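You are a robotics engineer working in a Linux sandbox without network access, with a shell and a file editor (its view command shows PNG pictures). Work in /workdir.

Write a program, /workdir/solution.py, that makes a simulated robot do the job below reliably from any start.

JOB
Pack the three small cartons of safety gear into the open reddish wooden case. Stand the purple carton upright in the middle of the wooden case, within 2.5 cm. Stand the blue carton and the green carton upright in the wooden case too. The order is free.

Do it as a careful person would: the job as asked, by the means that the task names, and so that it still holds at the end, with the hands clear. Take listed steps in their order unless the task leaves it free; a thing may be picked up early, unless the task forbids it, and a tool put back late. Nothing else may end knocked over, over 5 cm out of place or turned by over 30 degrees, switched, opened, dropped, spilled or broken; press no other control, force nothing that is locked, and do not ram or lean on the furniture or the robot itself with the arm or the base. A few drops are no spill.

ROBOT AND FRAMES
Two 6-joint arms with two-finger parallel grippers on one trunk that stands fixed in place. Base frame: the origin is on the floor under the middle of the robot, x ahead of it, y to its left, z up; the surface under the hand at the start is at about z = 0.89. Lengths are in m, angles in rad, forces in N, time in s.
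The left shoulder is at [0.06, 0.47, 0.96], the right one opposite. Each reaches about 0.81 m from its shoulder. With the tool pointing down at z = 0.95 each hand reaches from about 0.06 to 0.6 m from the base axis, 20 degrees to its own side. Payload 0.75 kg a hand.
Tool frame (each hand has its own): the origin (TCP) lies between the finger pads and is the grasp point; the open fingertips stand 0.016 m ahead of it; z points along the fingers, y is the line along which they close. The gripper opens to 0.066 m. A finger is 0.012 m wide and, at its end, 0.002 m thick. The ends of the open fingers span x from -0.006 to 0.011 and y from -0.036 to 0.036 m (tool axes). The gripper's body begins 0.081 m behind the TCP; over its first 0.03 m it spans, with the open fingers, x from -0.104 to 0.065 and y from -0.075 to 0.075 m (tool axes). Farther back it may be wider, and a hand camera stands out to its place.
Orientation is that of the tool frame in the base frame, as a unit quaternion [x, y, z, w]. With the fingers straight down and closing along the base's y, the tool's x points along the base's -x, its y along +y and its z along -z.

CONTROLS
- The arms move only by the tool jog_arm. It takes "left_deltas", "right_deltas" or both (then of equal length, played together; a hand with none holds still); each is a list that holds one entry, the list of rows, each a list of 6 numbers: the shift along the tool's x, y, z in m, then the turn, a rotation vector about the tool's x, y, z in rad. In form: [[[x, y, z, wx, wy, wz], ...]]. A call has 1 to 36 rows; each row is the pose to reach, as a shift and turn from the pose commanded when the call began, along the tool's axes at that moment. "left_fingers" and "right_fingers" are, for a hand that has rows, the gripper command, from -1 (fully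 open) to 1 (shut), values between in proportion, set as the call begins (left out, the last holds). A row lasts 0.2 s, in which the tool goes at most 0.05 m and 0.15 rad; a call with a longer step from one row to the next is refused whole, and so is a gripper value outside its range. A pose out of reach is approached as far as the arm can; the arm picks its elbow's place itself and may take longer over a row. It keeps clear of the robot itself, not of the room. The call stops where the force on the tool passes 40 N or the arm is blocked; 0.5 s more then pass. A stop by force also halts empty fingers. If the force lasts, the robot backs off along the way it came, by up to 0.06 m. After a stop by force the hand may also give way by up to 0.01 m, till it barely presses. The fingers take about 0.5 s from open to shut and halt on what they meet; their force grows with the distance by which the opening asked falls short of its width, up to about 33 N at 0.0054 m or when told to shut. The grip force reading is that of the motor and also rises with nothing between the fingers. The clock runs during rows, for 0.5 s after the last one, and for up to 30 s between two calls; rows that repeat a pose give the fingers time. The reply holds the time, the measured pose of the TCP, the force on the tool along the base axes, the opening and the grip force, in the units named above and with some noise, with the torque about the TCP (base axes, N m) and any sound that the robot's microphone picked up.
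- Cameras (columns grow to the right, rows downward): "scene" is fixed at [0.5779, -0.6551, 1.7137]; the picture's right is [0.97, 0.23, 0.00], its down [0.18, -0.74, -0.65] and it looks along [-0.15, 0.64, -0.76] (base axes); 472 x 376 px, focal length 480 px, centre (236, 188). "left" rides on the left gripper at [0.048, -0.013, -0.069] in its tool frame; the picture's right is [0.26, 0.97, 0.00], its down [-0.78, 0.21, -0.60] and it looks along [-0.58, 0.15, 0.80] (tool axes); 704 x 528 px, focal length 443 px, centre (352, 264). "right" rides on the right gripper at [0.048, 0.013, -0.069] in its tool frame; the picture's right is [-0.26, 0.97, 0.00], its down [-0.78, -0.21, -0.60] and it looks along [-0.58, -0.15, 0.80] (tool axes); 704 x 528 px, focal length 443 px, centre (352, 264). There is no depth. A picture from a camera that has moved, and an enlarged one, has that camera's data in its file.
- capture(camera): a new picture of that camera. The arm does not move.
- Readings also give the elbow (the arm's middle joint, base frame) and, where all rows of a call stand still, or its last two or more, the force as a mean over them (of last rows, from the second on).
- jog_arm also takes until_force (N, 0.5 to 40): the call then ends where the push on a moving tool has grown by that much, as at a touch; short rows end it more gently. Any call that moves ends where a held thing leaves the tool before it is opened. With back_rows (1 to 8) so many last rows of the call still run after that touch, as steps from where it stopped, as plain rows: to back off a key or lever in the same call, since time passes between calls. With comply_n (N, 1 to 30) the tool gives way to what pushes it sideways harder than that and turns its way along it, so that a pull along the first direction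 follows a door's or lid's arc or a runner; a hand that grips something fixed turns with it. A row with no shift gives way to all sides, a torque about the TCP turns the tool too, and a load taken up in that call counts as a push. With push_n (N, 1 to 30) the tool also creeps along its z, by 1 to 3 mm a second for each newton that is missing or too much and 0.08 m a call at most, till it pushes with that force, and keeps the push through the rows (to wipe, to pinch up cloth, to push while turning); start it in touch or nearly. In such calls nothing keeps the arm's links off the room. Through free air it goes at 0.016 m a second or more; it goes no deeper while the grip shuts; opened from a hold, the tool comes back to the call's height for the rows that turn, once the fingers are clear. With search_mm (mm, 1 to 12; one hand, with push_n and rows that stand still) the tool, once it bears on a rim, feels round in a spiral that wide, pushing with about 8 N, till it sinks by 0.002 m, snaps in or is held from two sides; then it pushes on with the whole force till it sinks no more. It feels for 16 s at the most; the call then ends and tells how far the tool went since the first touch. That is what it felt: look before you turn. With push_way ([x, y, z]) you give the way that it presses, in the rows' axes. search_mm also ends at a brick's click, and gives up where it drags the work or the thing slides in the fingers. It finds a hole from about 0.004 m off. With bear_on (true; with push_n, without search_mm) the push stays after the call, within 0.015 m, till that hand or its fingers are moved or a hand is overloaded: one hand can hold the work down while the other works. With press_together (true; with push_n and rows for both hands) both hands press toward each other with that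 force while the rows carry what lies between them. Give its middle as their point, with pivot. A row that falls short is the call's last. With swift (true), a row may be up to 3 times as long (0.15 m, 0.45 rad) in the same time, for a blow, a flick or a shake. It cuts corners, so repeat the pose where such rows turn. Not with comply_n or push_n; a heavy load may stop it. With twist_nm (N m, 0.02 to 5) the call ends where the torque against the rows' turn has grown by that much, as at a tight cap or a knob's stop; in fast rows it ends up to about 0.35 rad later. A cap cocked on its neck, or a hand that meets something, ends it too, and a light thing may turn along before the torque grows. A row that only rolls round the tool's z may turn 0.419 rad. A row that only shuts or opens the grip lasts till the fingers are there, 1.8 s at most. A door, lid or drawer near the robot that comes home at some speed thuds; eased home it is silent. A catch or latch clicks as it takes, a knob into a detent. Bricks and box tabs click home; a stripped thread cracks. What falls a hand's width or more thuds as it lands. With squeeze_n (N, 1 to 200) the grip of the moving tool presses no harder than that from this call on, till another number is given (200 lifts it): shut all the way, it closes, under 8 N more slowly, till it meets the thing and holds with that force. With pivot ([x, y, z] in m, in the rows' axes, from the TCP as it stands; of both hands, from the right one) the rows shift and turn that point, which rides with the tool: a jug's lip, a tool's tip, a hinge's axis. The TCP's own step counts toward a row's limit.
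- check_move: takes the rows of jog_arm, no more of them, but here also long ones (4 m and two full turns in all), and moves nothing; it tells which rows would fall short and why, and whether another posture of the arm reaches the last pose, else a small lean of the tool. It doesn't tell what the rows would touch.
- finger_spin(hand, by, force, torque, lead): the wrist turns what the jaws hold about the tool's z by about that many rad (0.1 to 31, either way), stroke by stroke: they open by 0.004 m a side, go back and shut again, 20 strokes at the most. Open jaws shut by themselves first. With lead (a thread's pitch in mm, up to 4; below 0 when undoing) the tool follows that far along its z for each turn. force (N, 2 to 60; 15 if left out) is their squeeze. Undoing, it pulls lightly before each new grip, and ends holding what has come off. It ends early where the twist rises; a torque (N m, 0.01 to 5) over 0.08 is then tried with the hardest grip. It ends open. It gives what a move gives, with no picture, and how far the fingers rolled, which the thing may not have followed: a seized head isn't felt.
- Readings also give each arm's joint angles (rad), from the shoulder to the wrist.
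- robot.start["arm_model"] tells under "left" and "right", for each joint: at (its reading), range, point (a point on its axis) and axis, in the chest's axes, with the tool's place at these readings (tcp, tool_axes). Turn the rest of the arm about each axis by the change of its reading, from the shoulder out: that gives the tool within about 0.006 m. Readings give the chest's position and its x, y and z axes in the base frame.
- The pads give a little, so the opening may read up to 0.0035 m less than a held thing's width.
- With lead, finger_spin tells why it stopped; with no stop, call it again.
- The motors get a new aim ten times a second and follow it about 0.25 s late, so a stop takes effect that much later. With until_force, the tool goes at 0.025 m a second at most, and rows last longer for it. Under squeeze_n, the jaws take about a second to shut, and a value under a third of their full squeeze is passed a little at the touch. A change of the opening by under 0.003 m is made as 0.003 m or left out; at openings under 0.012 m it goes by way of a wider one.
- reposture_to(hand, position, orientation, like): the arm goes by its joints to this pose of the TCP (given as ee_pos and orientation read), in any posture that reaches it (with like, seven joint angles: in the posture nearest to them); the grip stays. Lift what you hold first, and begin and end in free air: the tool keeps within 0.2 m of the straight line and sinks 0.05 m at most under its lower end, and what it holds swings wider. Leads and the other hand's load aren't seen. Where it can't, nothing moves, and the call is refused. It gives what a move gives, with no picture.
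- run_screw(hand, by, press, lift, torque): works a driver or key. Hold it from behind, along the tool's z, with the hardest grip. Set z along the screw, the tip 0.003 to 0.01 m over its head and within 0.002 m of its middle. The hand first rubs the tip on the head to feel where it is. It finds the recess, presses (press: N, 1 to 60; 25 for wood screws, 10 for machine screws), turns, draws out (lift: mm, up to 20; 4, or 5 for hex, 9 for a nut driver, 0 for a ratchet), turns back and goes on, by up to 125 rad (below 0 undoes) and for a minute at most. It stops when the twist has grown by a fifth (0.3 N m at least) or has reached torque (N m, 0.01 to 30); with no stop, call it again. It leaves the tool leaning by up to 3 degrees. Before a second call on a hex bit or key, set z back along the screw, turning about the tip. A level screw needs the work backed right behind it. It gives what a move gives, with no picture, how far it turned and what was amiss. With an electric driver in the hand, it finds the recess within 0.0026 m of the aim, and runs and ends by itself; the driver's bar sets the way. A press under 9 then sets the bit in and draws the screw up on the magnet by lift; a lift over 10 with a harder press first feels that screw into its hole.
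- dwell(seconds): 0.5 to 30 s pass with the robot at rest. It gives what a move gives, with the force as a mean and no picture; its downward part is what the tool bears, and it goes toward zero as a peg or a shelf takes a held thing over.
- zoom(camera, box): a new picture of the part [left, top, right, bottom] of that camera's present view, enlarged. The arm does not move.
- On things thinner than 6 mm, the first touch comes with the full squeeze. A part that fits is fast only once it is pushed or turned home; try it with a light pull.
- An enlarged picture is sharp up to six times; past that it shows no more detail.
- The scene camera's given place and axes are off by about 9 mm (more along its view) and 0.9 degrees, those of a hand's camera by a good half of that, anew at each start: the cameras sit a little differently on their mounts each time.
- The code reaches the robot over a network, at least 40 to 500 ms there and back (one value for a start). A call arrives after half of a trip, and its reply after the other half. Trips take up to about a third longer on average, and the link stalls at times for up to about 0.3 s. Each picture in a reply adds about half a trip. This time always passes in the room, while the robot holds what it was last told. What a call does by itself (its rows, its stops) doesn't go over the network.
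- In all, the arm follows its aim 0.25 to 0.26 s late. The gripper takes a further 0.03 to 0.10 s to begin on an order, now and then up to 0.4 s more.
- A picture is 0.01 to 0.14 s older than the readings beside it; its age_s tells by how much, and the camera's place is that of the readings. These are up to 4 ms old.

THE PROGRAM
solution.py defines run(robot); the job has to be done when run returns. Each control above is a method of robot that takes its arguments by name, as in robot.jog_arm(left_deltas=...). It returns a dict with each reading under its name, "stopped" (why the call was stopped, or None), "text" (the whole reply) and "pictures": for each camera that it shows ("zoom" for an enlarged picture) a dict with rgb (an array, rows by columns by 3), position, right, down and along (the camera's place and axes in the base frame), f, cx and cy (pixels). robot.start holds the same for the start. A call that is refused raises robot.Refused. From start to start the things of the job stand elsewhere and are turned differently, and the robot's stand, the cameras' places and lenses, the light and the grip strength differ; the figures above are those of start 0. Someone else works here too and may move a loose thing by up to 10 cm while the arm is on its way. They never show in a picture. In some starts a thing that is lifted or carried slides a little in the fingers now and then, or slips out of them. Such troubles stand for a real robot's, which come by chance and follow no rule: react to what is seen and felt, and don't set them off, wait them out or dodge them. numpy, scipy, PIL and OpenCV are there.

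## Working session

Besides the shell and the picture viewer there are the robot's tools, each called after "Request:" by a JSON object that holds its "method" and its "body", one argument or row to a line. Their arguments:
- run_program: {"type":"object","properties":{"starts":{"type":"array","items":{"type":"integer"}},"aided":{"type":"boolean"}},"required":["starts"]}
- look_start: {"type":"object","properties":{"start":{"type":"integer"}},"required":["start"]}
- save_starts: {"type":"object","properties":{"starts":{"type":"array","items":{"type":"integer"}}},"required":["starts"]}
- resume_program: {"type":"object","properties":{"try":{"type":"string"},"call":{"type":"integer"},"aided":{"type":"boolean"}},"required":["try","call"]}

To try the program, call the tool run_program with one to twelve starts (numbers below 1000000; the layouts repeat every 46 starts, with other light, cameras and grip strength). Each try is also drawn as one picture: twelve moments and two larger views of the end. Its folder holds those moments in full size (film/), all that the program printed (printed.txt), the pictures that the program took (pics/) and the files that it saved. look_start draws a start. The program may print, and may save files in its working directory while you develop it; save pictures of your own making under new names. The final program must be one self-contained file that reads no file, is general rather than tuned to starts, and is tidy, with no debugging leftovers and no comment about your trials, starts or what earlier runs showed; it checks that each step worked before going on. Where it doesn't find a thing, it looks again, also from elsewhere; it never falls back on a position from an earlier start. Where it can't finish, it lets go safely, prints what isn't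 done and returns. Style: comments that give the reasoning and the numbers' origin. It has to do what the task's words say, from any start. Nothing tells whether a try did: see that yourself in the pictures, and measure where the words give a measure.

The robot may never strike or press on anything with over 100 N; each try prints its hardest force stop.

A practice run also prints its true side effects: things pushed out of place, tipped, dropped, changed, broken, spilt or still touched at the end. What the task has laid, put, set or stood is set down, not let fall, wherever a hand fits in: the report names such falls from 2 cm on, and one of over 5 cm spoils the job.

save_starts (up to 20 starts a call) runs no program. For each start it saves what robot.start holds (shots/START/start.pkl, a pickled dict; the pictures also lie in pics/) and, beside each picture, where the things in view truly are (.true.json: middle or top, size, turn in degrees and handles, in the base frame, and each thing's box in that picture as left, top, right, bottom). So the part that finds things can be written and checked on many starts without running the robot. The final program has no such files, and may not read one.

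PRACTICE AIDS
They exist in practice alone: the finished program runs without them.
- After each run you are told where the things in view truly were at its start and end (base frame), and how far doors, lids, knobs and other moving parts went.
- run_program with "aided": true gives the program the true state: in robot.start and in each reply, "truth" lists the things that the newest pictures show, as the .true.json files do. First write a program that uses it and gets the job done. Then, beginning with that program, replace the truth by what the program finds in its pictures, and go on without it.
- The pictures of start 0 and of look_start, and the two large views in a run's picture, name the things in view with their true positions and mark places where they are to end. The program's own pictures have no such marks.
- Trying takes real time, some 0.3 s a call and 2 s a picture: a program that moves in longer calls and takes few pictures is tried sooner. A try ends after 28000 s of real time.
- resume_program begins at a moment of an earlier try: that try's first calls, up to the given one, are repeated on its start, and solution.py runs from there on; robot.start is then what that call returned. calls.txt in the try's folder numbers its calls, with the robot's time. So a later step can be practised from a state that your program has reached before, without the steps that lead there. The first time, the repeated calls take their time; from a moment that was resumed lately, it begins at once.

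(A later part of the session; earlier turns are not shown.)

```bash
cd /workdir && cat src/4_plan.py
```

```text
# ------------------------------------------------------------------------------ planning
# Costs are in one rough unit of risk: 1 is a gap of 15 mm, about three times the error
# that is left of a hand's place; beyond HOPELESS a move is not made.

HOPELESS = 60
DETOUR = 7              # setting a carton down on the way, to take it anew
MIDDLE = 0.025          # the job's tolerance for the purple carton

Grip = namedtuple("Grip", "hand pose cost")     # pose: the hand in the upright carton's frame
Move = namedtuple("Move", "name grip source target")

# Straight down and central is the safest grip, and a deep one leaves a carton room to slide.
# Leaning the hand adds up to 0.19 of reach, but lowers the camera towards the rim, which a
# shallower grip makes up for.
GRIPS = [Grip(hand, hand_pose([-back, 0, CARTON[2] / 2 - depth], 0, lean * DEG),
              (lean / 40) ** 2 + ((0.04 - depth) / 0.012) ** 2 + back / 0.02)
         for hand in SIDE for lean in (0, 15, 30, 40, 50, 60, 75)
         for depth in (0.04, 0.03, 0.02, 0.01) for back in (0, 0.015)]

# The carton's outline in plan, as balls at a height that meets both walls and cartons.
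FOOTPRINT = np.array([(x, 0, -0.02, 0.02) for x in (-0.0175, 0, 0.0175)]
                     + [(x, y, -0.02, 0) for x in (-0.0375, 0.0375) for y in (-0.02, 0.02)])


def parked(hand, facing=None):
    """Near its own shoulder, out of the other arm's way, with the camera on the work."""
    place = np.array([0.28, 0.38 * SIDE[hand], 1.15])
    x, y, _ = ([0.55, 0, RIM] if facing is None else facing) - place
    return hand_pose(place, np.arctan2(y, x), 35 * DEG)


def gaps(points, name, pose):
    """Distance from points to a carton or to the case's walls; below zero inside them."""
    local = np.abs(apply(inv(pose), points))
    if name == "case":
        ring = (local[..., :2] - (CASE[:2] - WALL) / 2).max(-1)
        out = np.stack([np.abs(ring) - WALL / 2, local[..., 2] - CASE[2] / 2], -1)
    else:
        out = local - CARTON / 2
    return norm(np.maximum(out, 0), axis=-1) + np.minimum(out.max(-1), 0)


def risk(gap):
    return np.exp(np.minimum((0.015 - gap) / 0.005, 20))


def strain(hand, tool):
    """Cost of a pose for the arm. The last 0.04 down to it must be upright, since the
    fingers are then beside the carton, so that much higher must be in reach too."""
    raised = shift([0, 0, 0.04]) @ tool
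    room = np.minimum(joint_room(inverse(hand, tool)), joint_room(inverse(hand, raised)))
    apart = norm(tool[..., :3, 3] - parked(OTHER[hand])[:3, 3], axis=-1)
    return (np.exp((norm(wrist_of(hand, raised), axis=-1) - REACH + 0.002) / 0.003)
            + 6 * np.exp(-room / (4 * DEG)) + np.exp((0.24 - apart) / 0.015))


class Stances:
    """The cost of each grip on a carton at each spot. Taking it there and leaving it there
    are the same movement, so one table serves for both."""

    def __init__(self, spots, grips, extra=0):
        self.spots = spots
        hand = gripper_balls(0.056)
        self.radii = np.r_[hand[:, 3], FOOTPRINT[:, 3], FOOTPRINT[:, 3]]
        self.plain = np.full((len(spots), len(grips)), np.inf)
        balls = []
        for k, grip in enumerate(grips):
            tool = spots @ grip.pose
            cost = strain(grip.hand, tool) + extra
            fine = cost < HOPELESS
            body, foot = apply(tool[fine], hand[:, :3]), apply(spots[fine], FOOTPRINT[:, :3])
            self.plain[fine, k] = cost[fine] + risk((body[..., 2] - hand[:, 3]).min(-1) - BENCH)
            # At the end of its reach the arm can only rise on a slant, and the carton with it.
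            high = shift([0, 0, CARTON[2]]) @ tool[fine]
            slant = (within_reach(grip.hand, high) - high)[:, None, :3, 3]
            balls.append(np.concatenate([body, foot, foot + slant], 1))
        self.balls = np.concatenate(balls)
        self.risks = {}

    def costs(self, obstacles):
        table = self.plain.T.copy()
        fine = np.isfinite(table)
        for name, pose in obstacles.items():
            key = name == "case", pose.tobytes()
            if key not in self.risks:
                self.risks[key] = risk((gaps(self.balls, name, pose) - self.radii).min(-1))
            table[fine] += self.risks[key]
        return table.T


def spots_at(places, frame, height, count):
    """Upright cartons at these places of a frame, each at so many headings."""
    yaws = turn("z", np.arange(count) * 2 * np.pi / count)
    spots = (frame @ shift(np.c_[places, np.zeros(len(places))])[:, None] @ yaws).reshape(-1, 4, 4)
    spots[:, 2, 3] = height + CARTON[2] / 2
    return spots


def goal_stances(name, case, grips):
    if name == "purple":
        # Where the middle is hard to reach, half of the tolerance may be spent.
        ring = np.arange(8) * np.pi / 4
        places = np.r_[[[0, 0]], np.c_[np.cos(ring), np.sin(ring)] * MIDDLE / 2]
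        return Stances(spots_at(places, case, FLOOR, 24), grips, np.repeat([0] + [5] * 8, 24))
    places = [(x, y) for x in (-0.055, -0.035, 0, 0.035, 0.055)
              for y in (-0.09, -0.075, -0.04, 0, 0.04, 0.075, 0.09) if np.hypot(x, y) > 0.05]
    return Stances(spots_at(places, case, FLOOR, 24), grips)


def bench_stances(case, places, grips):
    """Spots for a stop on the way: where cartons have stood, and between there and the case."""
    corners = apply(case, EDGE_FROM * CASE)[:, :2]
    hull = cv2.convexHull(np.array([*places, *corners], np.float32))
    grid = itertools.product(np.arange(0.2, 0.8, 0.035), np.arange(-0.6, 0.6, 0.035))
    places = [place for place in [*places, *grid]
              if cv2.pointPolygonTest(hull, tuple(map(float, place)), True) > -0.001
              and not in_case(case, [*place, BENCH])]
    return Stances(spots_at(places, np.eye(4), BENCH, 12), grips)


class Planner:
    """Searches the orders and a few spots for each carton, since one that stands in the
    case may bar the hand's way to the next, and one on the bench the way to its neighbour."""

    def __init__(self, world, places):
        self.poses, self.places = world.standing(), places
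        self.middles = {name: world.pose(name)[:3, 3] for name in CARTONS}
        self.held = next((name for name in CARTONS if world.holder[name]), None)
        self.grips, self.price = GRIPS, np.array([grip.cost for grip in GRIPS])
        if self.held:
            # The grip that a hand has is one more in the tables, but not one to choose.
            self.grips = GRIPS + [Grip(world.holder[self.held], inv(world.local(self.held)), 0)]
            self.price = np.r_[self.price, np.inf]
        self.sources = {name: Stances(pose @ HALF_TURNS, self.grips)
                        for name, pose in self.poses.items() if name != "case"}
        middle, sides = (goal_stances(name, self.poses["case"], self.grips) for name in CARTONS[:2])
        self.goals = {"purple": middle, "blue": sides, "green": sides}

    def bench(self):
        return bench_stances(self.poses["case"], self.places, self.grips)

    def carry(self, name):
        """A short way to a stop gives the carton less time to slip."""
        return norm(self.bench.spots[:, :3, 3] - self.middles[name], axis=1, keepdims=True) / 0.2

    def options(self, name, poses):
        """Up to four (cost, first move, final spot), the spots well apart."""
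        others = {other: pose for other, pose in poses.items() if other != name}
        if name == self.held:
            take = np.where(np.isinf(self.price), 0, np.inf)[None]
        else:
            take = self.sources[name].costs(others) + self.price
        leave = self.goals[name].costs(others)
        total = leave + take.min(0)
        stop = None
        if total.min() > DETOUR + 3:
            bench = self.bench.costs({other: pose for other, pose in others.items()
                                      if pose is self.poses.get(other)})
            first = bench + take.min(0) + DETOUR + self.carry(name)
            # The second grip may come from either end: six of the twelve headings further on.
            turned = np.roll(bench.reshape(-1, 12, len(self.grips)), 6, 1).reshape(bench.shape)
            both = first.min(1)[:, None] + np.minimum(bench, turned) + self.price
            if (both + leave.min(0)).min() < total.min():
                stop = (both + leave.min(0)).min(1).argmin()
                total = leave + both[stop]
        spots, found = self.goals[name].spots, []
        while len(found) < 4 and total.min() < np.inf:
            spot, k = np.unravel_index(total.argmin(), total.shape)
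            cost, target = total[spot, k], spots[spot]
            if stop is not None:
                k, target = first[stop].argmin(), self.bench.spots[stop]
            source = None if name == self.held else self.sources[name].spots[take[:, k].argmin()]
            found.append((cost, Move(name, self.grips[k], source, target), spots[spot]))
            total[norm(spots[:, :2, 3] - spots[spot, :2, 3], axis=1) < 0.05] = np.inf
        return found

    def search(self, poses, todo, limit=np.inf):
        """(cost, first move) of the cheapest way to pack these cartons for under the limit.
        A carton that cannot be packed counts as hopeless, and the others still go in."""
        best = min(HOPELESS * len(todo), limit), None
        names = [self.held] if self.held in todo else todo
        choices = [option for name in names for option in self.options(name, poses)]
        for cost, move, final in sorted(choices, key=lambda option: option[0]):
            if cost < min(best[0], HOPELESS):
                rest = [name for name in todo if name != move.name]
                cost += self.search({**poses, move.name: final}, rest, best[0] - cost)[0]
                if cost < best[0] - 1e-6:
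                    best = cost, move
        return best

    def first_move(self, todo):
        """The next move; a held carton that has no way into the case goes back on the bench."""
        move = self.search(self.poses, todo)[1]
        if self.held and not move:
            stop = (self.bench.costs(self.poses) + 5 * self.carry(self.held))[:, -1].argmin()
            return Move(self.held, self.grips[-1], None, self.bench.spots[stop])
        return move
```

```bash
cd /workdir && cat src/5_arm.py
```

```text
# -------------------------------------------------------------------------------- moving

CLEAR = FLOOR + CARTON[2] + 0.025               # all that moves sideways stays above this
BRISK, CAREFUL, GENTLE = 0.035, 0.02, 0.008     # m a row of 0.2 s; turns go at 3.5 rad per m
SQUEEZE = 16                                    # N: half the full grip, which would crush a carton


class Setback(Exception):
    """A step did not work out as planned; the job goes on from what is then seen."""


def column(pose, start, end):
    """Poses straight over this one, from one height above it to another."""
    count = 2 + int(abs(end - start) / 0.005)
    return shift(np.linspace([0, 0, start], [0, 0, end], count)) @ pose


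def swing(hand, start, end):
    """Poses that take the wrist round the shoulder, while the jaws stay level. The heading is
    counted from the arm's own direction, so that the wrist never winds up to its stop."""
    def measures(pose):
        wrist, heading = wrist_of(hand, pose), yaw_of(pose)
        waist = np.arctan2(wrist[1], wrist[0])
        lean = np.arctan2(pose[:2, 2] @ [np.cos(heading), np.sin(heading)], -pose[2, 2])
        return [waist, norm(wrist[:2]), pose[2, 3], wrap(heading - waist), lean]

    waist, out, height, heading, lean = np.linspace(measures(start), measures(end), 60).T
    poses = hand_pose(np.zeros(3), waist + heading, lean)
    poses[:, :3, 3] = SHOULDER[hand] + HAND * poses[:, :3, 2]
    poses[:, :2, 3] += np.c_[out * np.cos(waist), out * np.sin(waist)]
    poses[:, 2, 3] = height
    return poses


def distance(one, other):
    """How far apart two poses are, a turn counted by how far it swings the hand's body."""
    step = to_step(inv(one) @ other)
    return np.maximum(norm(step[..., :3], axis=-1), norm(step[..., 3:], axis=-1) / 3.5)


def lag(hand, q, way):
    """How far the joints come to rest off their aim, after going each this way (1 or -1):
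    the sag under the arm's weight, less the friction. Both were fitted to the readings; in
    the shoulder they grow with how far out the wrist is."""
    out = norm(wrist_of(hand, forward(hand, q))[:2])
    sag = np.array([0, 4.5 * out - 0.7, 0.4, 0, 0, 0])
    friction = np.array([0.14, 1.3 * out + 0.6, 0.35, 0.1, 0.17, 0.2])
    return (sag - way * friction) * DEG


class Arm:
    """Takes a hand to true poses, making up for the joints' errors and their lag."""

    def __init__(self, robot, world, hand):
        self.robot, self.world, self.hand = robot, world, hand
        self.aim = forward(hand, world.joints[hand])    # rows count from the commanded pose
        self.lost = True                                # that pose is known only roughly
        self.way = np.ones(6)                           # the way that each joint last went
        self.trim = np.zeros((2, 6))                    # this arm's own further lag, either way

    def pose(self):
        return self.world.tool(self.hand)

    def load(self):
        return next((name for name in CARTONS if self.world.holder[name] == self.hand), None)

    def command(self, control, **arguments):
        try:
            reply = control(**arguments)
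        except self.robot.Refused as refusal:
            raise Setback(f"the {self.hand} arm refused a move: {refusal}") from None
        self.world.read(reply)
        if reply["stopped"]:
            self.aim, self.lost = forward(self.hand, self.world.joints[self.hand]), True
            raise Setback(f"the {self.hand} arm was {reply['stopped']}")

    def jog(self, aims, **options):
        rows = to_step(inv(self.aim) @ np.array(aims)).tolist()
        self.command(self.robot.jog_arm, **{self.hand + "_deltas": [rows]}, **options)
        self.aim = aims[-1]

    def take_aim(self):
        """Command the present pose outright, so that the rows' origin is known exactly."""
        side = -SIDE[self.hand]
        like = np.insert(self.world.joints[self.hand] * [side, 1, 1, side, 1, side], 2, 0)
        self.lost = False
        self.command(self.robot.reposture_to, hand=self.hand, position=self.aim[:3, 3].tolist(),
                     orientation=Rotation.from_matrix(self.aim[:3, :3]).as_quat().tolist(),
                     like=like.tolist())

    def follow(self, poses, pace, learn=True):
        """Go through these poses at this pace and, in free air, learn from the miss."""
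        poses = within_reach(self.hand, poses)
        along = np.cumsum(distance(np.r_[self.pose()[None], poses[:-1]], poses))
        marks = np.linspace(0, along[-1], 1 + int(np.ceil(along[-1] / pace + 1e-6)))[1:]
        goals = inverse(self.hand, poses[np.searchsorted(along, marks - 1e-9)])
        goals -= self.world.block(("joints", self.hand))
        reached, aims = self.world.joints[self.hand], [self.aim]
        for goal in goals:
            moving = np.abs(goal - reached) > 0.1 * DEG
            self.way = np.where(moving, np.sign(goal - reached), self.way)
            reached = np.where(moving, goal, reached)
            ways = np.array([self.way < 0, self.way > 0])
            aim = forward(self.hand, goal - lag(self.hand, goal, self.way) - (ways * self.trim).sum(0))
            # 0.04 stays within a row's limits of 0.05 m and 0.15 rad.
            count = 1 + int(distance(aims[-1], aim) / 0.04)
            aims += list(aims[-1] @ to_pose(np.linspace(0, to_step(inv(aims[-1]) @ aim), count + 1)[1:]))
        # Twenty rows turn by less than half a turn, which a rotation vector can hold.
        for part in np.array_split(aims[1:], 1 + (len(aims) - 2) // 20):
            self.jog(part)
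        if learn:
            # A degree at most, so that a hand that is held back pushes with a few N only.
            miss = self.world.joints[self.hand] - goals[-1]
            self.trim = np.clip(self.trim + 0.8 * ways * miss, -DEG, DEG)

    def settle(self, pose, within=0.003):
        pose = within_reach(self.hand, pose)
        for _ in range(4):
            if distance(self.pose(), pose) < within:
                return
            self.follow(pose[None], CAREFUL)
        if distance(self.pose(), pose) > within + 0.006:
            raise Setback(f"the {self.hand} hand does not get to its place")

    def lack(self, poses):
        """How much higher the hand and its load must be, to pass over the standing things."""
        balls = gripper_balls(JAWS)
        lowest = (apply(poses, balls[:, :3])[..., 2] - balls[:, 3]).min(-1)
        if self.load():
            carton = poses @ self.world.local(self.load())
            doubt = min(2 * self.world.hang_sigma(self.load()), 3 * SLIDE)
            lowest = np.minimum(lowest, carton[..., 2, 3] - half_height(carton) - doubt)
        return np.maximum(CLEAR - lowest, 0)

    def hoist(self, poses):
        return shift(self.lack(poses)[..., None] * [0, 0, 1]) @ poses

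    def rise(self):
        for _ in range(3):
            if self.lack(self.pose()) < 0.008:
                return
            self.follow(column(self.pose(), 0, self.lack(self.pose())), CAREFUL)
        raise Setback(f"the {self.hand} hand does not get clear")

    def travel(self, pose):
        """Up, and over everything to this pose or to the clear height above it."""
        self.rise()
        if self.lost:
            self.take_aim()
        end = within_reach(self.hand, self.hoist(pose))
        if distance(self.pose(), end) > 0.01:
            self.follow(self.hoist(swing(self.hand, self.pose(), end)), CAREFUL if self.load() else BRISK)

    def lower(self, pose):
        """Straight down to a pose, after lining up over it."""
        height = self.pose()[2, 3] - pose[2, 3]
        self.settle(shift([0, 0, height]) @ pose, 0.004)
        self.follow(column(pose, height, 0), GENTLE, learn=False)
        if self.pose()[2, 3] > pose[2, 3] + 0.018:
            raise Setback(f"the {self.hand} hand has met something on its way down")

    def touch_down(self, pose):
        """Step down until the hand stays behind, near this pose's height. The force reading is
        mostly friction, while the soft arm presses with only 0.5 N for each mm held back."""
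        level = self.pose()[2, 3] - pose[2, 3]
        while level > -0.025:
            before, level = self.pose()[2, 3], level - 0.007
            self.follow(shift([[0, 0, level]]) @ pose, GENTLE, learn=False)
            height = self.pose()[2, 3] - pose[2, 3]
            if before - self.pose()[2, 3] < 0.003 and height > level + 0.005:
                return height
        return -np.inf

    def fingers(self, opening):
        """Open to a width; zero shuts the fingers as far as the gentle squeeze lets them."""
        self.jog([self.aim] * 3, squeeze_n=SQUEEZE, **{self.hand + "_fingers": 1 - 2 * opening / JAWS})

    def gripping(self):
        """The opening may read 0.0035 less than what is held."""
        return -0.006 < self.world.opening[self.hand] - CARTON[1] < 0.003
```

```bash
cd /workdir && cat src/6_job.py
```

```text
# ------------------------------------------------------------------------------- the job

def vantage(point, heading, lean):
    """Hand pose, well above the cartons, that has a point in the part of the picture
    which the fingers leave free: about 22 degrees ahead of the fingers' direction."""
    pose = hand_pose([*point[:2], CLEAR + 0.045], heading, lean)
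    eye = apply(pose, np.array([[0.048, 0, -0.069]]))[0]
    back = (eye[2] - point[2]) * np.tan(lean + 22 * DEG) - norm(eye[:2] - point[:2])
    return shift(-back * np.array([np.cos(heading), np.sin(heading), 0])) @ pose


class Job:
    def __init__(self, robot):
        self.robot = robot
        self.world = World(robot.start)
        self.arms = {hand: Arm(robot, self.world, hand) for hand in SIDE}
        self.frame = Picture(robot.start["pictures"]["scene"])
        self.places = []                    # where cartons have stood on the bench
        for camera in ("scene", *SIDE):
            self.world.observe(camera, robot.start["pictures"][camera])

    # ---- looking

    def look(self, camera):
        return self.world.observe(camera, self.robot.capture(camera=camera)["pictures"][camera])

    def look_closely(self, points, margin):
        """Enlarge the part of the scene picture round these points."""
        seen = apply(inv(self.world.camera("scene")), np.array(points))
        pixels, pad = self.frame.project(seen), margin * self.frame.f / seen[:, 2:]
        size = [self.frame.width, self.frame.height]
        low, high = np.clip((pixels - pad).min(0), 0, size), np.clip((pixels + pad).max(0), 0, size)
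        if (high - low).min() < 30:
            return []
        reply = self.robot.zoom(camera="scene", box=[int(edge) for edge in (*low, *high)])
        return self.world.observe("scene", reply["pictures"]["zoom"])

    def look_around(self):
        """The scene camera on all things, with room for one that has been moved by 0.1."""
        if self.world.missing():
            return self.look("scene")
        return self.look_closely([self.world.pose(name)[:3, 3] for name in THINGS], 0.17)

    def confirm(self, name, seen):
        if self.world.missing():
            raise Setback("a thing is gone from its place")
        if name not in seen:
            self.world.doubt(name)
            raise Setback(f"the {name} one is not to be seen where it was")

    def park(self, hand, facing=None):
        arm, pose = self.arms[hand], parked(hand, facing)
        if distance(arm.pose(), pose) > 0.03:
            arm.travel(pose)
        if not arm.load() and self.world.opening[hand] < JAWS - 0.002:
            arm.fingers(JAWS)

    def survey(self):
        """Look from both parked hands and the scene, then from ever more places over the
        bench, until every thing that is not in a hand has been seen."""
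        world, seen = self.world, []

        def unseen():
            return [name for name in THINGS if name in world.missing()
                    or name not in seen and not world.holder[name]]

        for hand in SIDE:
            if not self.arms[hand].load():
                self.park(hand)
        seen += self.look("left") + self.look("right") + self.look_around()
        for y in (0, 0.3, -0.3):
            if unseen():
                seen += self.look_closely([[0.3, y, RIM], [0.7, y, RIM]], 0.17)
        for hand, side in SIDE.items():
            if not unseen() or self.arms[hand].load():
                continue
            self.park(OTHER[hand])
            spots = [world.pose(name)[:2, 3] for name in unseen() if name in world.known()]
            spots += [(x, y * side) for x, y in ((0.4, 0.15), (0.35, -0.05), (0.65, 0.05), (0.65, 0.3), (0.4, 0.4))]
            for x, y in spots:
                if unseen() and y * side > -0.15:
                    out = [x, y] - SHOULDER[hand][:2]
                    lean = np.clip(2 * (norm(out) - 0.45), 0, 0.6)
                    self.arms[hand].travel(vantage(np.array([x, y, RIM]), np.arctan2(out[1], out[0]), lean))
                    seen += self.look(hand)
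            self.park(hand)
        for name in unseen():
            world.forget(name)
        if world.missing():
            raise Setback("not found: " + ", ".join(world.missing()))

    # ---- judging

    def packed(self, name, tolerance=MIDDLE):
        poses = self.world.standing()
        if name not in poses or "case" not in poses:
            return False
        return (poses[name][2, 2] > 0.95 and in_case(poses["case"], poses[name][:3, 3])
                and (name != "purple" or norm((poses[name] - poses["case"])[:2, 3]) < tolerance))

    def todo(self):
        # The pictures are good to a few mm, so the purple carton is put right from 7 mm short
        # of the tolerance on.
        return [name for name in CARTONS if not self.packed(name, MIDDLE - 0.007)]

    def cost(self, name, grip, spot):
        return Stances(spot[None], [grip]).costs(self.world.standing(but=name))[0, 0]

    def opening_for(self, name, tool):
        """The widest opening that leaves as much room outside the fingers as between them."""
        for opening in (JAWS, 0.060, 0.055, 0.050):
            balls = gripper_balls(opening)[:12]
            outside = min(gaps(apply(tool, balls[:, :3]), other, pose).min()
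                          for other, pose in self.world.standing(but=name).items())
            if outside > (opening - CARTON[1]) / 2:
                break
        return opening

    # ---- handling

    def fetch(self, move):
        """Take a carton. It is looked at from above, then over it, then between the fingers,
        since the estimate sharpens on the way and someone may move it meanwhile."""
        name, grip, world = move.name, move.grip, self.world
        arm = self.arms[grip.hand]
        allowed = self.cost(name, grip, move.source) * 1.5 + 4

        def grasp():
            if world.missing():
                raise Setback("a thing is gone from its place")
            world.face(name, move.source)
            if self.cost(name, grip, world.pose(name)) > allowed:
                raise Setback(f"the way to the {name} carton is not as planned")
            return world.pose(name) @ grip.pose

        self.park(OTHER[grip.hand])
        tool = grasp()
        arm.travel(vantage(move.source[:3, 3], yaw_of(tool), np.arccos(-tool[2, 2]) / 3))
        arm.fingers(JAWS)
        self.confirm(name, self.look_around() + self.look(grip.hand))
        for _ in range(3):
            tool = grasp()
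            arm.travel(tool)
            self.look_around()
            self.confirm(name, self.look(grip.hand))
            if distance(tool, grasp()) < 0.01:
                break
        else:
            raise Setback(f"the {name} carton's place stays uncertain")
        tool = grasp()
        arm.fingers(self.opening_for(name, tool))
        arm.lower(tool)
        self.look(grip.hand)
        if distance(tool, grasp()) > 0.015:
            raise Setback(f"the {name} carton is not between the fingers")
        arm.settle(grasp(), 0.004)
        arm.fingers(0)
        if not arm.gripping():
            raise Setback(f"the fingers did not get the {name} carton")
        on_bench = not in_case(world.pose("case"), world.pose(name)[:3, 3])
        if on_bench:
            self.places.append(world.pose(name)[:2, 3])
        world.hold(name, grip.hand)
        arm.rise()
        self.check_hold(arm)
        slid = norm((inv(world.local(name)) - grip.pose)[:3, 3])
        if on_bench and slid > min(0.015, CARTON[2] / 2 - grip.pose[2, 3]):
            print(f"The {name} carton has slid by {slid:.3f} m; it is set down to be taken anew.")
            self.step([])

    def check_hold(self, arm):
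        """Whether the carton is still in the fingers, and how it now sits in them; its own
        hand's camera comes last, being too close to see it whole. Returns what was seen."""
        name, watcher = arm.load(), OTHER[arm.hand]
        self.world.allow_slide(name)
        seen = self.look(watcher) + self.look_around() + self.look(arm.hand)
        if self.world.hang_sigma(name) > 0.006:
            middle = self.world.pose(name)[:3, 3]
            self.park(watcher, facing=middle)
            seen += self.look(watcher) + self.look_closely([middle], 0.12)
        if not arm.gripping():
            raise Setback(f"the {name} carton has left the fingers")
        if self.world.missing():
            raise Setback("a thing is gone from its place")
        return seen

    def deliver(self, move):
        """Stand the held carton on its spot, which goes with the case as that is seen anew."""
        name, world = move.name, self.world
        arm = self.arms[move.grip.hand]
        allowed = min(self.cost(name, move.grip, move.target), HOPELESS) * 1.5 + 4
        in_frame = inv(world.pose("case")) @ move.target
        packing = in_case(world.pose("case"), move.target[:3, 3])

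        def release():
            spot = move.target
            if packing:
                world.face("case", move.target @ inv(in_frame))
                spot = world.pose("case") @ in_frame
            grip = Grip(arm.hand, inv(world.local(name)), 0)
            if self.cost(name, grip, spot) > allowed:
                raise Setback(f"the way to the {name} carton's spot is not as planned")
            return spot @ grip.pose

        for _ in range(4):
            tool = release()
            arm.travel(tool)
            self.confirm("case", self.check_hold(arm))
            if distance(tool, release()) < 0.015:
                break
        else:
            raise Setback(f"the {name} carton's spot stays uncertain")
        arm.lower(shift([0, 0, 0.025]) @ release())
        self.check_hold(arm)
        tool = release()
        arm.lower(shift([0, 0, 0.012]) @ tool)
        height = arm.touch_down(tool)
        if abs(height) > 0.02 or not arm.gripping():
            raise Setback(f"the {name} carton does not meet the ground where it should")
        pose = world.pose(name)
        arm.follow(shift([[0, 0, height - 0.002]]) @ tool, GENTLE, learn=False)     # press no more
        arm.fingers(self.opening_for(name, arm.pose()))
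        world.rest(name, pose, RESTING * [0.15, 0.15, 1, 1, 1, 0.15])
        arm.travel(vantage(pose[:3, 3], yaw_of(arm.pose()), np.arccos(-arm.pose()[2, 2]) / 2))
        self.confirm(name, self.look_around() + self.look(arm.hand))

    def get_clear(self):
        """Raise both hands over the things; a hand that has lost its carton opens first."""
        for arm in self.arms.values():
            if arm.load() and not arm.gripping():
                self.world.drop(arm.load())
            if not arm.load() and self.world.opening[arm.hand] < 0.048:
                arm.fingers(0.055)
            arm.rise()

    def step(self, todo):
        """Make the next move of the plan; returns whether there was one."""
        move = Planner(self.world, self.places).first_move(todo)
        if move:
            (self.deliver if self.world.holder[move.name] else self.fetch)(move)
        return bool(move)

    def pack(self):
        """Six steps do the job, eight with a stop on the way; the rest are for setbacks. Only
        a look from the parked hands says that the job is done, or that nothing more can be."""
        unsure = True
        for _ in range(40):
            try:
                self.get_clear()
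                if unsure:
                    self.survey()
                moved = self.step(self.todo())
                if unsure and not moved:
                    return
                unsure = not moved
            except Setback as setback:
                print("Trying anew:", setback)
                unsure = True

    def withdraw(self):
        """Stand what is still held on the bench, and take both hands away."""
        for _ in range(3):
            try:
                self.get_clear()
                if any(self.world.holder.values()) and not self.world.missing():
                    self.step([])
                for hand in SIDE:
                    self.park(hand)
                return
            except Setback as setback:
                print("Trying anew:", setback)


def run(robot):
    job = Job(robot)
    job.pack()
    job.withdraw()
    left_over = [name for name in CARTONS if not job.packed(name)]
    print("Not done: " + ", ".join(left_over) + " not packed." if left_over else "All cartons are packed.")
```

```bash
cd /workdir && cat src/2_vision.py
```

```text
# -------------------------------------------------------------------------------- seeing

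def chroma(rgb):
    """Log ratios red/green and blue/green, which shade changes little, and log brightness.
    The 6 added to each channel keeps the grain of dark pixels from counting as colour."""
    level = np.log(rgb + np.float32(6))
    return level[..., 0] - level[..., 1], level[..., 2] - level[..., 1], level.mean(-1)


def tint(rgb, name):
    """Above zero where a colour is the thing's. Grey and plywood lie along a line from
    (0, 0) to (0.5, -0.9) in the two ratios; each bound runs between that line and the thing."""
    r, b, light = chroma(rgb)
    if name == "green":
        return np.minimum(-r - 0.25 * b - 0.15, -b - 0.05)
    if name == "purple":
        return np.minimum(np.minimum(r + b - 0.38, b + 0.15), r - 0.2)
    if name == "blue":
        return np.minimum(np.minimum(b - r - 0.07, 0.5 - r - b), 0.15 - r)
    # Both woods redden in the shade, so the case's bound moves with the brightness.
    return np.minimum(r + 0.25 * b - 0.35 + 0.075 * (light - 3.9), -b - 0.15)


def box_edges():
    """The unit box's twelve edges: both ends and the normals of the two faces that meet."""
    rows = []
    for axis, a, b in itertools.product(range(3), (1, -1), (1, -1)):
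        one, two = a * np.eye(3)[(axis + 1) % 3], b * np.eye(3)[(axis + 2) % 3]
        along = np.cross(one, two)
        rows.append(((one + two - along) / 2, (one + two + along) / 2, one, two))
    return np.array(rows).transpose(1, 0, 2)


EDGE_FROM, EDGE_TO, FACE_A, FACE_B = box_edges()


def eye_of(view):
    """The camera's place in a thing's frame. A view is the thing's pose in the camera's."""
    return -np.einsum("...ij,...i->...j", view[..., :3, :3], view[..., :3, 3])


def outline_signs(eye, size):
    """Per edge: 0 unless just one of its faces is seen, else the sense in which it runs round
    the outline."""
    return ((eye @ FACE_B.T > np.abs(FACE_B) @ size / 2).astype(int)
            - (eye @ FACE_A.T > np.abs(FACE_A) @ size / 2))


def blocked(points, boxes):
    """Which points (camera frame) lie behind one of the boxes (view, size)."""
    hit = np.zeros(len(points), bool)
    for view, size in boxes:
        back = inv(view)
        eye, ray = back[:3, 3], points @ back[:3, :3].T + 1e-9
        a, b = (-size / 2 - eye) / ray, (size / 2 - eye) / ray
        enter, leave = np.minimum(a, b).max(1), np.maximum(a, b).min(1)
        hit |= (enter < leave) & (leave > 0) & (enter < 1 - 0.004 / norm(points, axis=1))
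    return hit


def best_sample(score, spread, rng, rounds=8, count=250):
    """Cross-entropy search: the step that scores best, drawn at first with this covariance."""
    mean = np.zeros(6)
    for _ in range(rounds):
        steps = rng.multivariate_normal(mean, spread, count, check_valid="ignore")
        steps[0] = mean
        best = steps[np.argsort(-score(steps))[:count // 10]]
        spread = (best - mean).T @ (best - mean) / len(best) + 0.03 * spread
        mean = best.mean(0)
    return mean


class Match(namedtuple("Match", "points normals pixels weights")):
    """Model points, each with the outward normal and the pixel of the edge found for it."""

    def misses(self, picture, view):
        return ((picture.project(apply(view, self.points)) - self.pixels) * self.normals).sum(-1)

    def normal_equations(self, picture, view):
        miss = self.misses(picture, view)
        slope = (self.misses(picture, view @ to_pose(1e-5 * np.eye(6))) - miss) / 1e-5
        return (slope * self.weights) @ slope.T, (slope * self.weights) @ miss


# view: the fitted pose. surprise: its squared distance from the expected one, in sigmas.
# agree: share of the outline in sight that lies on an edge. whole: share of all the outline
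# that does. clash: share of the area that is plywood inside it, or its colour just outside.
Fit = namedtuple("Fit", "view match surprise agree whole clash")


class Picture:
    """One picture, with what is needed to lay a box's or the fingers' outline over it."""

    def __init__(self, shot, shrink=1):
        self.rgb = cv2.resize(shot["rgb"].astype(np.float32), None, fx=1 / shrink, fy=1 / shrink,
                              interpolation=cv2.INTER_AREA)
        self.soft = cv2.GaussianBlur(self.rgb, (0, 0), 1.0)
        self.f = shot["f"] / shrink
        self.centre = np.array([shot["cx"], shot["cy"]]) / shrink - 0.5
        self.height, self.width = self.rgb.shape[:2]
        self.hidden = np.zeros((self.height, self.width), bool)
        self.rng = np.random.default_rng(0)

    def project(self, points):
        return points[..., :2] / np.maximum(points[..., 2:], 0.005) * self.f + self.centre

    def inside(self, pixels, border=5):
        return ((pixels > border) & (pixels < [self.width - border, self.height - border])).all(-1)

    @staticmethod
    def sample(image, pixels):
        pixels = np.atleast_2d(pixels.T).T.astype(np.float32)
        return cv2.remap(image, pixels.reshape(len(pixels), -1, 2), None, cv2.INTER_LINEAR,
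                         borderMode=cv2.BORDER_REPLICATE)

    def at(self, mask, pixels):
        spot = np.clip(np.round(pixels), 0, [self.width - 1, self.height - 1]).astype(int)
        return mask[spot[..., 1], spot[..., 0]]

    def fill(self, points):
        """Mask of the convex body with these corners (camera frame)."""
        mask = np.zeros((self.height, self.width), np.uint8)
        points = points[points[:, 2] > 0.005]
        if len(points) > 2:
            corners = np.round(np.clip(self.project(points), -2e4, 2e4)).astype(np.int32)
            cv2.fillConvexPoly(mask, cv2.convexHull(corners), 1)
        return mask

    def fill_box(self, view, size):
        along = np.linspace(0, 1, 12)[:, None, None]
        return self.fill(apply(view, ((EDGE_FROM + along * (EDGE_TO - EDGE_FROM)) * size).reshape(-1, 3)))

    def hide_fingers(self, view, opening, margin):
        mask = np.zeros((self.height, self.width), np.uint8)
        for side in (1, -1):
            corners = []
            for z in np.linspace(0.0164, -0.075, 14):
                low, high, inner, outer = finger_section(z, opening)
                corners += [(x, side * y, z) for x in (low, high) for y in (inner, outer)]
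            mask |= self.fill(apply(view, np.array(corners)))
        self.hidden = cv2.dilate(mask, np.ones((2 * margin + 1,) * 2)) > 0

    def sort_colours(self):
        """A mask for each thing, one for plywood and one for the robot's grey and black."""
        self.masks = {}
        speck = np.ones((2, 2) if self.width < 500 else (4, 4))
        for name in THINGS:
            mask = ((tint(self.soft, name) > 0) & ~self.hidden).astype(np.uint8)
            mask = cv2.morphologyEx(mask, cv2.MORPH_OPEN, speck)
            if name != "case":
                # A carton is convex, so the hull of its colour takes in its white labels.
                joined = cv2.morphologyEx(mask, cv2.MORPH_CLOSE, np.ones((5, 5)))
                for blob in cv2.findContours(joined, cv2.RETR_EXTERNAL, cv2.CHAIN_APPROX_SIMPLE)[0]:
                    cv2.fillConvexPoly(mask, cv2.convexHull(blob), 1)
            self.masks[name] = mask > 0
        rest = ~np.any([*self.masks.values(), self.hidden], axis=0)
        self.wood = rest & (chroma(self.soft)[1] < -0.3) & (self.soft.max(-1) > 50)
        self.grey = rest & ~self.wood
        self.blobs = {name: cv2.connectedComponentsWithStats(mask.astype(np.uint8))[1:]
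                      for name, mask in self.masks.items()}
        self.sums = {}

    def cover(self, name, views):
        """How well each view covers the thing's colour and spares the bench. Anything else
        might stand in front of it and counts little. By Green's theorem the sum over the
        area is taken along the outline alone, from sums along the rows."""
        if name not in self.sums:
            worth = np.where(self.masks[name], 1, np.where(self.wood, -0.8, -0.15 * ~self.hidden))
            self.sums[name] = np.pad(np.cumsum(worth, 1), ((0, 0), (1, 0)))
        size = SIZE[name]
        a, b = (self.project(apply(views, end * size)) for end in (EDGE_FROM, EDGE_TO))
        top, bottom = (np.clip(end[..., 1], -0.5, self.height - 0.5) for end in (a, b))
        y = top[..., None] + (bottom - top)[..., None] * np.linspace(0.05, 0.95, 10)
        slant = (b[..., 0] - a[..., 0]) / (b[..., 1] - a[..., 1] + 1e-9)
        x = a[..., :1] + (y - a[..., 1:]) * slant[..., None]
        sums = self.sums[name][np.clip(y + 0.5, 0, self.height - 1).astype(int),
                               np.clip(x + 1, 0, self.width).astype(int)].mean(-1)
        return (sums * (bottom - top) * outline_signs(eye_of(views), size)).sum(-1)

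    def outline(self, name, view, screens):
        """Points on the box's outline, about 5 px apart, that the picture could show; their
        outward normals; and the share of the whole outline that each stands for."""
        size = SIZE[name]
        bevel = 0.003 if name == "case" else 0.001      # the edges are slightly rounded
        eye = eye_of(view)
        # Where the strip behind the top label is under 1.5 px wide, the colour ends before it.
        grazing = name != "case" and 0 < (eye[2] - size[2] / 2) * BORDER * self.f < 1.5 * eye @ eye
        signs = outline_signs(eye * [1, 1, not grazing], size)
        points, normals, shares = [np.zeros((0, 3))], [np.zeros((0, 2))], [np.zeros(0)]
        edges = np.flatnonzero(signs)
        for edge in edges:
            front, back = (FACE_A[edge], FACE_B[edge])[::-signs[edge]]
            inset = BORDER * front * (grazing and back[2] > 0)
            a, b = (end[edge] * (size - 2 * bevel) - inset for end in (EDGE_FROM, EDGE_TO))
            out = np.cross(b - a, a - eye)
            out *= np.sign(out @ (back + 0.1 * front)) / norm(out)
            line = np.linspace(a, b, 150)[5:-5] + bevel * out
            seen = apply(view, line)
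            pixels = self.project(seen)
            fine = (seen[:, 2] > 0.015) & self.inside(pixels)
            if fine.sum() < 2:
                continue
            run = norm(pixels[fine] - pixels[fine][0], axis=1)
            _, first, count = np.unique(run // 5, return_index=True, return_counts=True)
            normal = (view[:3, :3] @ out)[:2]
            points.append(line[fine][first])
            normals.append(np.tile(normal / norm(normal), (len(first), 1)))
            shares.append(count / len(line) / len(edges))
        points, normals, shares = map(np.concatenate, (points, normals, shares))
        seen = apply(view, points)
        free = ~blocked(seen, screens) & ~self.at(self.hidden, self.project(seen))
        return points[free], normals[free], shares[free]

    def finger_outline(self, view, opening):
        """The same for the three straight edges that bound each finger in its own camera."""
        points, normals = [], []
        for side in (1, -1):
            (x0, x1, y0, y1), (u0, u1, v0, v1) = (finger_section(z, opening) for z in (0.0164, -0.015))
            middle = self.project(apply(view, np.array([[0, side * (y0 + 0.004), -0.01]])))[0]
            for a, b, count in (([x1, y1, 0.0164], [u1, v1, -0.015], 18),
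                                ([x1, y0, 0.0164], [x0, y0, 0.0164], 7),
                                ([x0, y0, 0.0164], [u0, v0, -0.015], 18)):
                line = np.linspace(a, b, count)[1:-1] * [1, side, 1]
                ends = self.project(apply(view, line[[0, -1]]))
                normal = (ends[1] - ends[0])[::-1] * [1, -1]
                points.append(line)
                normals += [normal * np.sign(normal @ (ends[0] - middle)) / norm(normal)] * len(line)
        points = np.concatenate(points)
        return points, np.array(normals), np.full(len(points), 1 / len(points))

    def find_edges(self, name, pixels, normals, reach):
        """Along each normal, the nearby pixel where the thing's colour ends."""
        offsets = np.arange(-reach - 4, reach + 5)
        lines = pixels[:, None] + normals[:, None] * offsets[:, None]
        colours = np.mean([self.sample(self.rgb, lines + k * (normals[:, ::-1] * [1, -1])[:, None])
                           for k in range(-2, 3)], axis=0)

        def moved(values, by):
            return values[:, 4 + by:len(offsets) - 4 + by]

        root = np.sqrt(colours + 6)
        slope = np.pad(norm(root[:, 2:] - root[:, :-2], axis=2), ((0, 0), (1, 1)))
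        own = np.log(75 / (colours.max(-1) + 10)) / 2 if name == "fingers" else tint(colours, name)
        inner = np.max([moved(own, -k) for k in (1, 2, 3)], axis=0)
        outer = np.minimum(moved(own, 2) + moved(own, 3), moved(own, 3) + moved(own, 4)) / 2
        before, peak, after = (moved(slope, k) for k in (-1, 0, 1))
        ends = (inner - outer > 0.08) & (peak >= before) & (peak >= after)
        if name != "fingers":
            ends &= (inner > -0.02) & (outer < 0.02)
        merit = (ends * np.minimum(inner - outer, 0.4) * np.sqrt(peak)
                 * np.exp(-0.5 * (offsets[4:-4] / reach) ** 2))
        best = np.arange(len(pixels)), merit.argmax(1)
        fraction = (after - before)[best] / np.maximum(2 * (2 * peak - before - after)[best], 1e-3)
        edges = pixels + normals * (offsets[4:-4][best[1]] + np.clip(fraction, -1, 1))[:, None]
        found = (merit[best] > 0.03) & self.inside(edges, 2)
        return edges, found & ~self.at(self.hidden, edges + 2 * normals)

    def refine(self, name, expected, spread, step, outline):
        """Draw the outline onto the picture's edges, starting at expected @ step."""
        prior = inv(spread)
        for reach in (10, 6, 4, 3):
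            view = expected @ to_pose(step)
            points, normals, shares = outline(view)
            if len(points) < 8:
                return None
            pixels = self.project(apply(view, points))
            edges, found = self.find_edges(name, pixels, normals, reach)
            match = Match(points, normals, edges, None)
            for _ in range(3):
                # Neighbouring points share their errors, so each counts as good to 2 px only.
                miss = match.misses(self, view)
                match = match._replace(weights=found / (1 + (3 * miss / reach) ** 2) ** 2 / 2 ** 2)
                stiffness, pull = match.normal_equations(self, view)
                step = step - np.linalg.solve(stiffness + prior, pull + prior @ step)
                view = expected @ to_pose(step)
        on_edge = found & (np.abs(match.misses(self, view)) < 1.5)
        in_sight = on_edge | (name == "fingers")
        if name != "fingers":
            # Grey well inside the outline is most likely an arm in front of the thing.
            in_sight |= ~(self.at(self.grey, pixels - 3 * normals) & self.at(self.grey, pixels - 6 * normals))
        if on_edge.sum() < 8:
            return None
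        return Fit(view, match, step @ prior @ step, on_edge.sum() / in_sight.sum(),
                   shares[on_edge].sum(), 0 if name == "fingers" else self.clash(name, view))

    def clash(self, name, view):
        area = self.fill_box(view, SIZE[name])
        core = cv2.erode(area, np.ones((5, 5))) > 0
        labels = self.blobs[name][0]
        own = np.isin(labels, np.unique(labels[core & self.masks[name]]))
        spilt = own & (cv2.dilate(area, np.ones((7, 7))) == 0)
        wrong = (core & self.wood).sum() + spilt.sum()
        return wrong / max(wrong + (own & ~spilt).sum(), 1)

    def fit(self, name, expected, spread, screens):
        """Fit a box that is expected at a view, with this covariance: by area, then by edges."""
        scale = 0.3 * np.sqrt(self.masks[name].sum() + 400)
        prior = inv(spread)

        def score(steps):
            return (self.cover(name, expected @ to_pose(steps))
                    - 0.5 * scale * np.einsum("ni,ij,nj->n", steps, prior, steps))

        step = best_sample(score, 2 * spread, self.rng)
        return self.refine(name, expected, spread, step, lambda view: self.outline(name, view, screens))

    def fit_fingers(self, expected, spread, opening):
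        dark = -cv2.GaussianBlur(np.log(self.rgb.max(-1) + 10), (0, 0), 3)
        points, normals, _ = self.finger_outline(expected, opening)

        def score(steps):
            pixels = self.project(apply(expected @ to_pose(steps), points))
            contrast = self.sample(dark, pixels - 5 * normals) - self.sample(dark, pixels + 5 * normals)
            return np.clip(contrast, -0.3, 0.8).sum(1)

        step = best_sample(score, 2 * spread, self.rng, count=600)
        return self.refine("fingers", expected, spread, step,
                           lambda view: self.finger_outline(view, opening))
```

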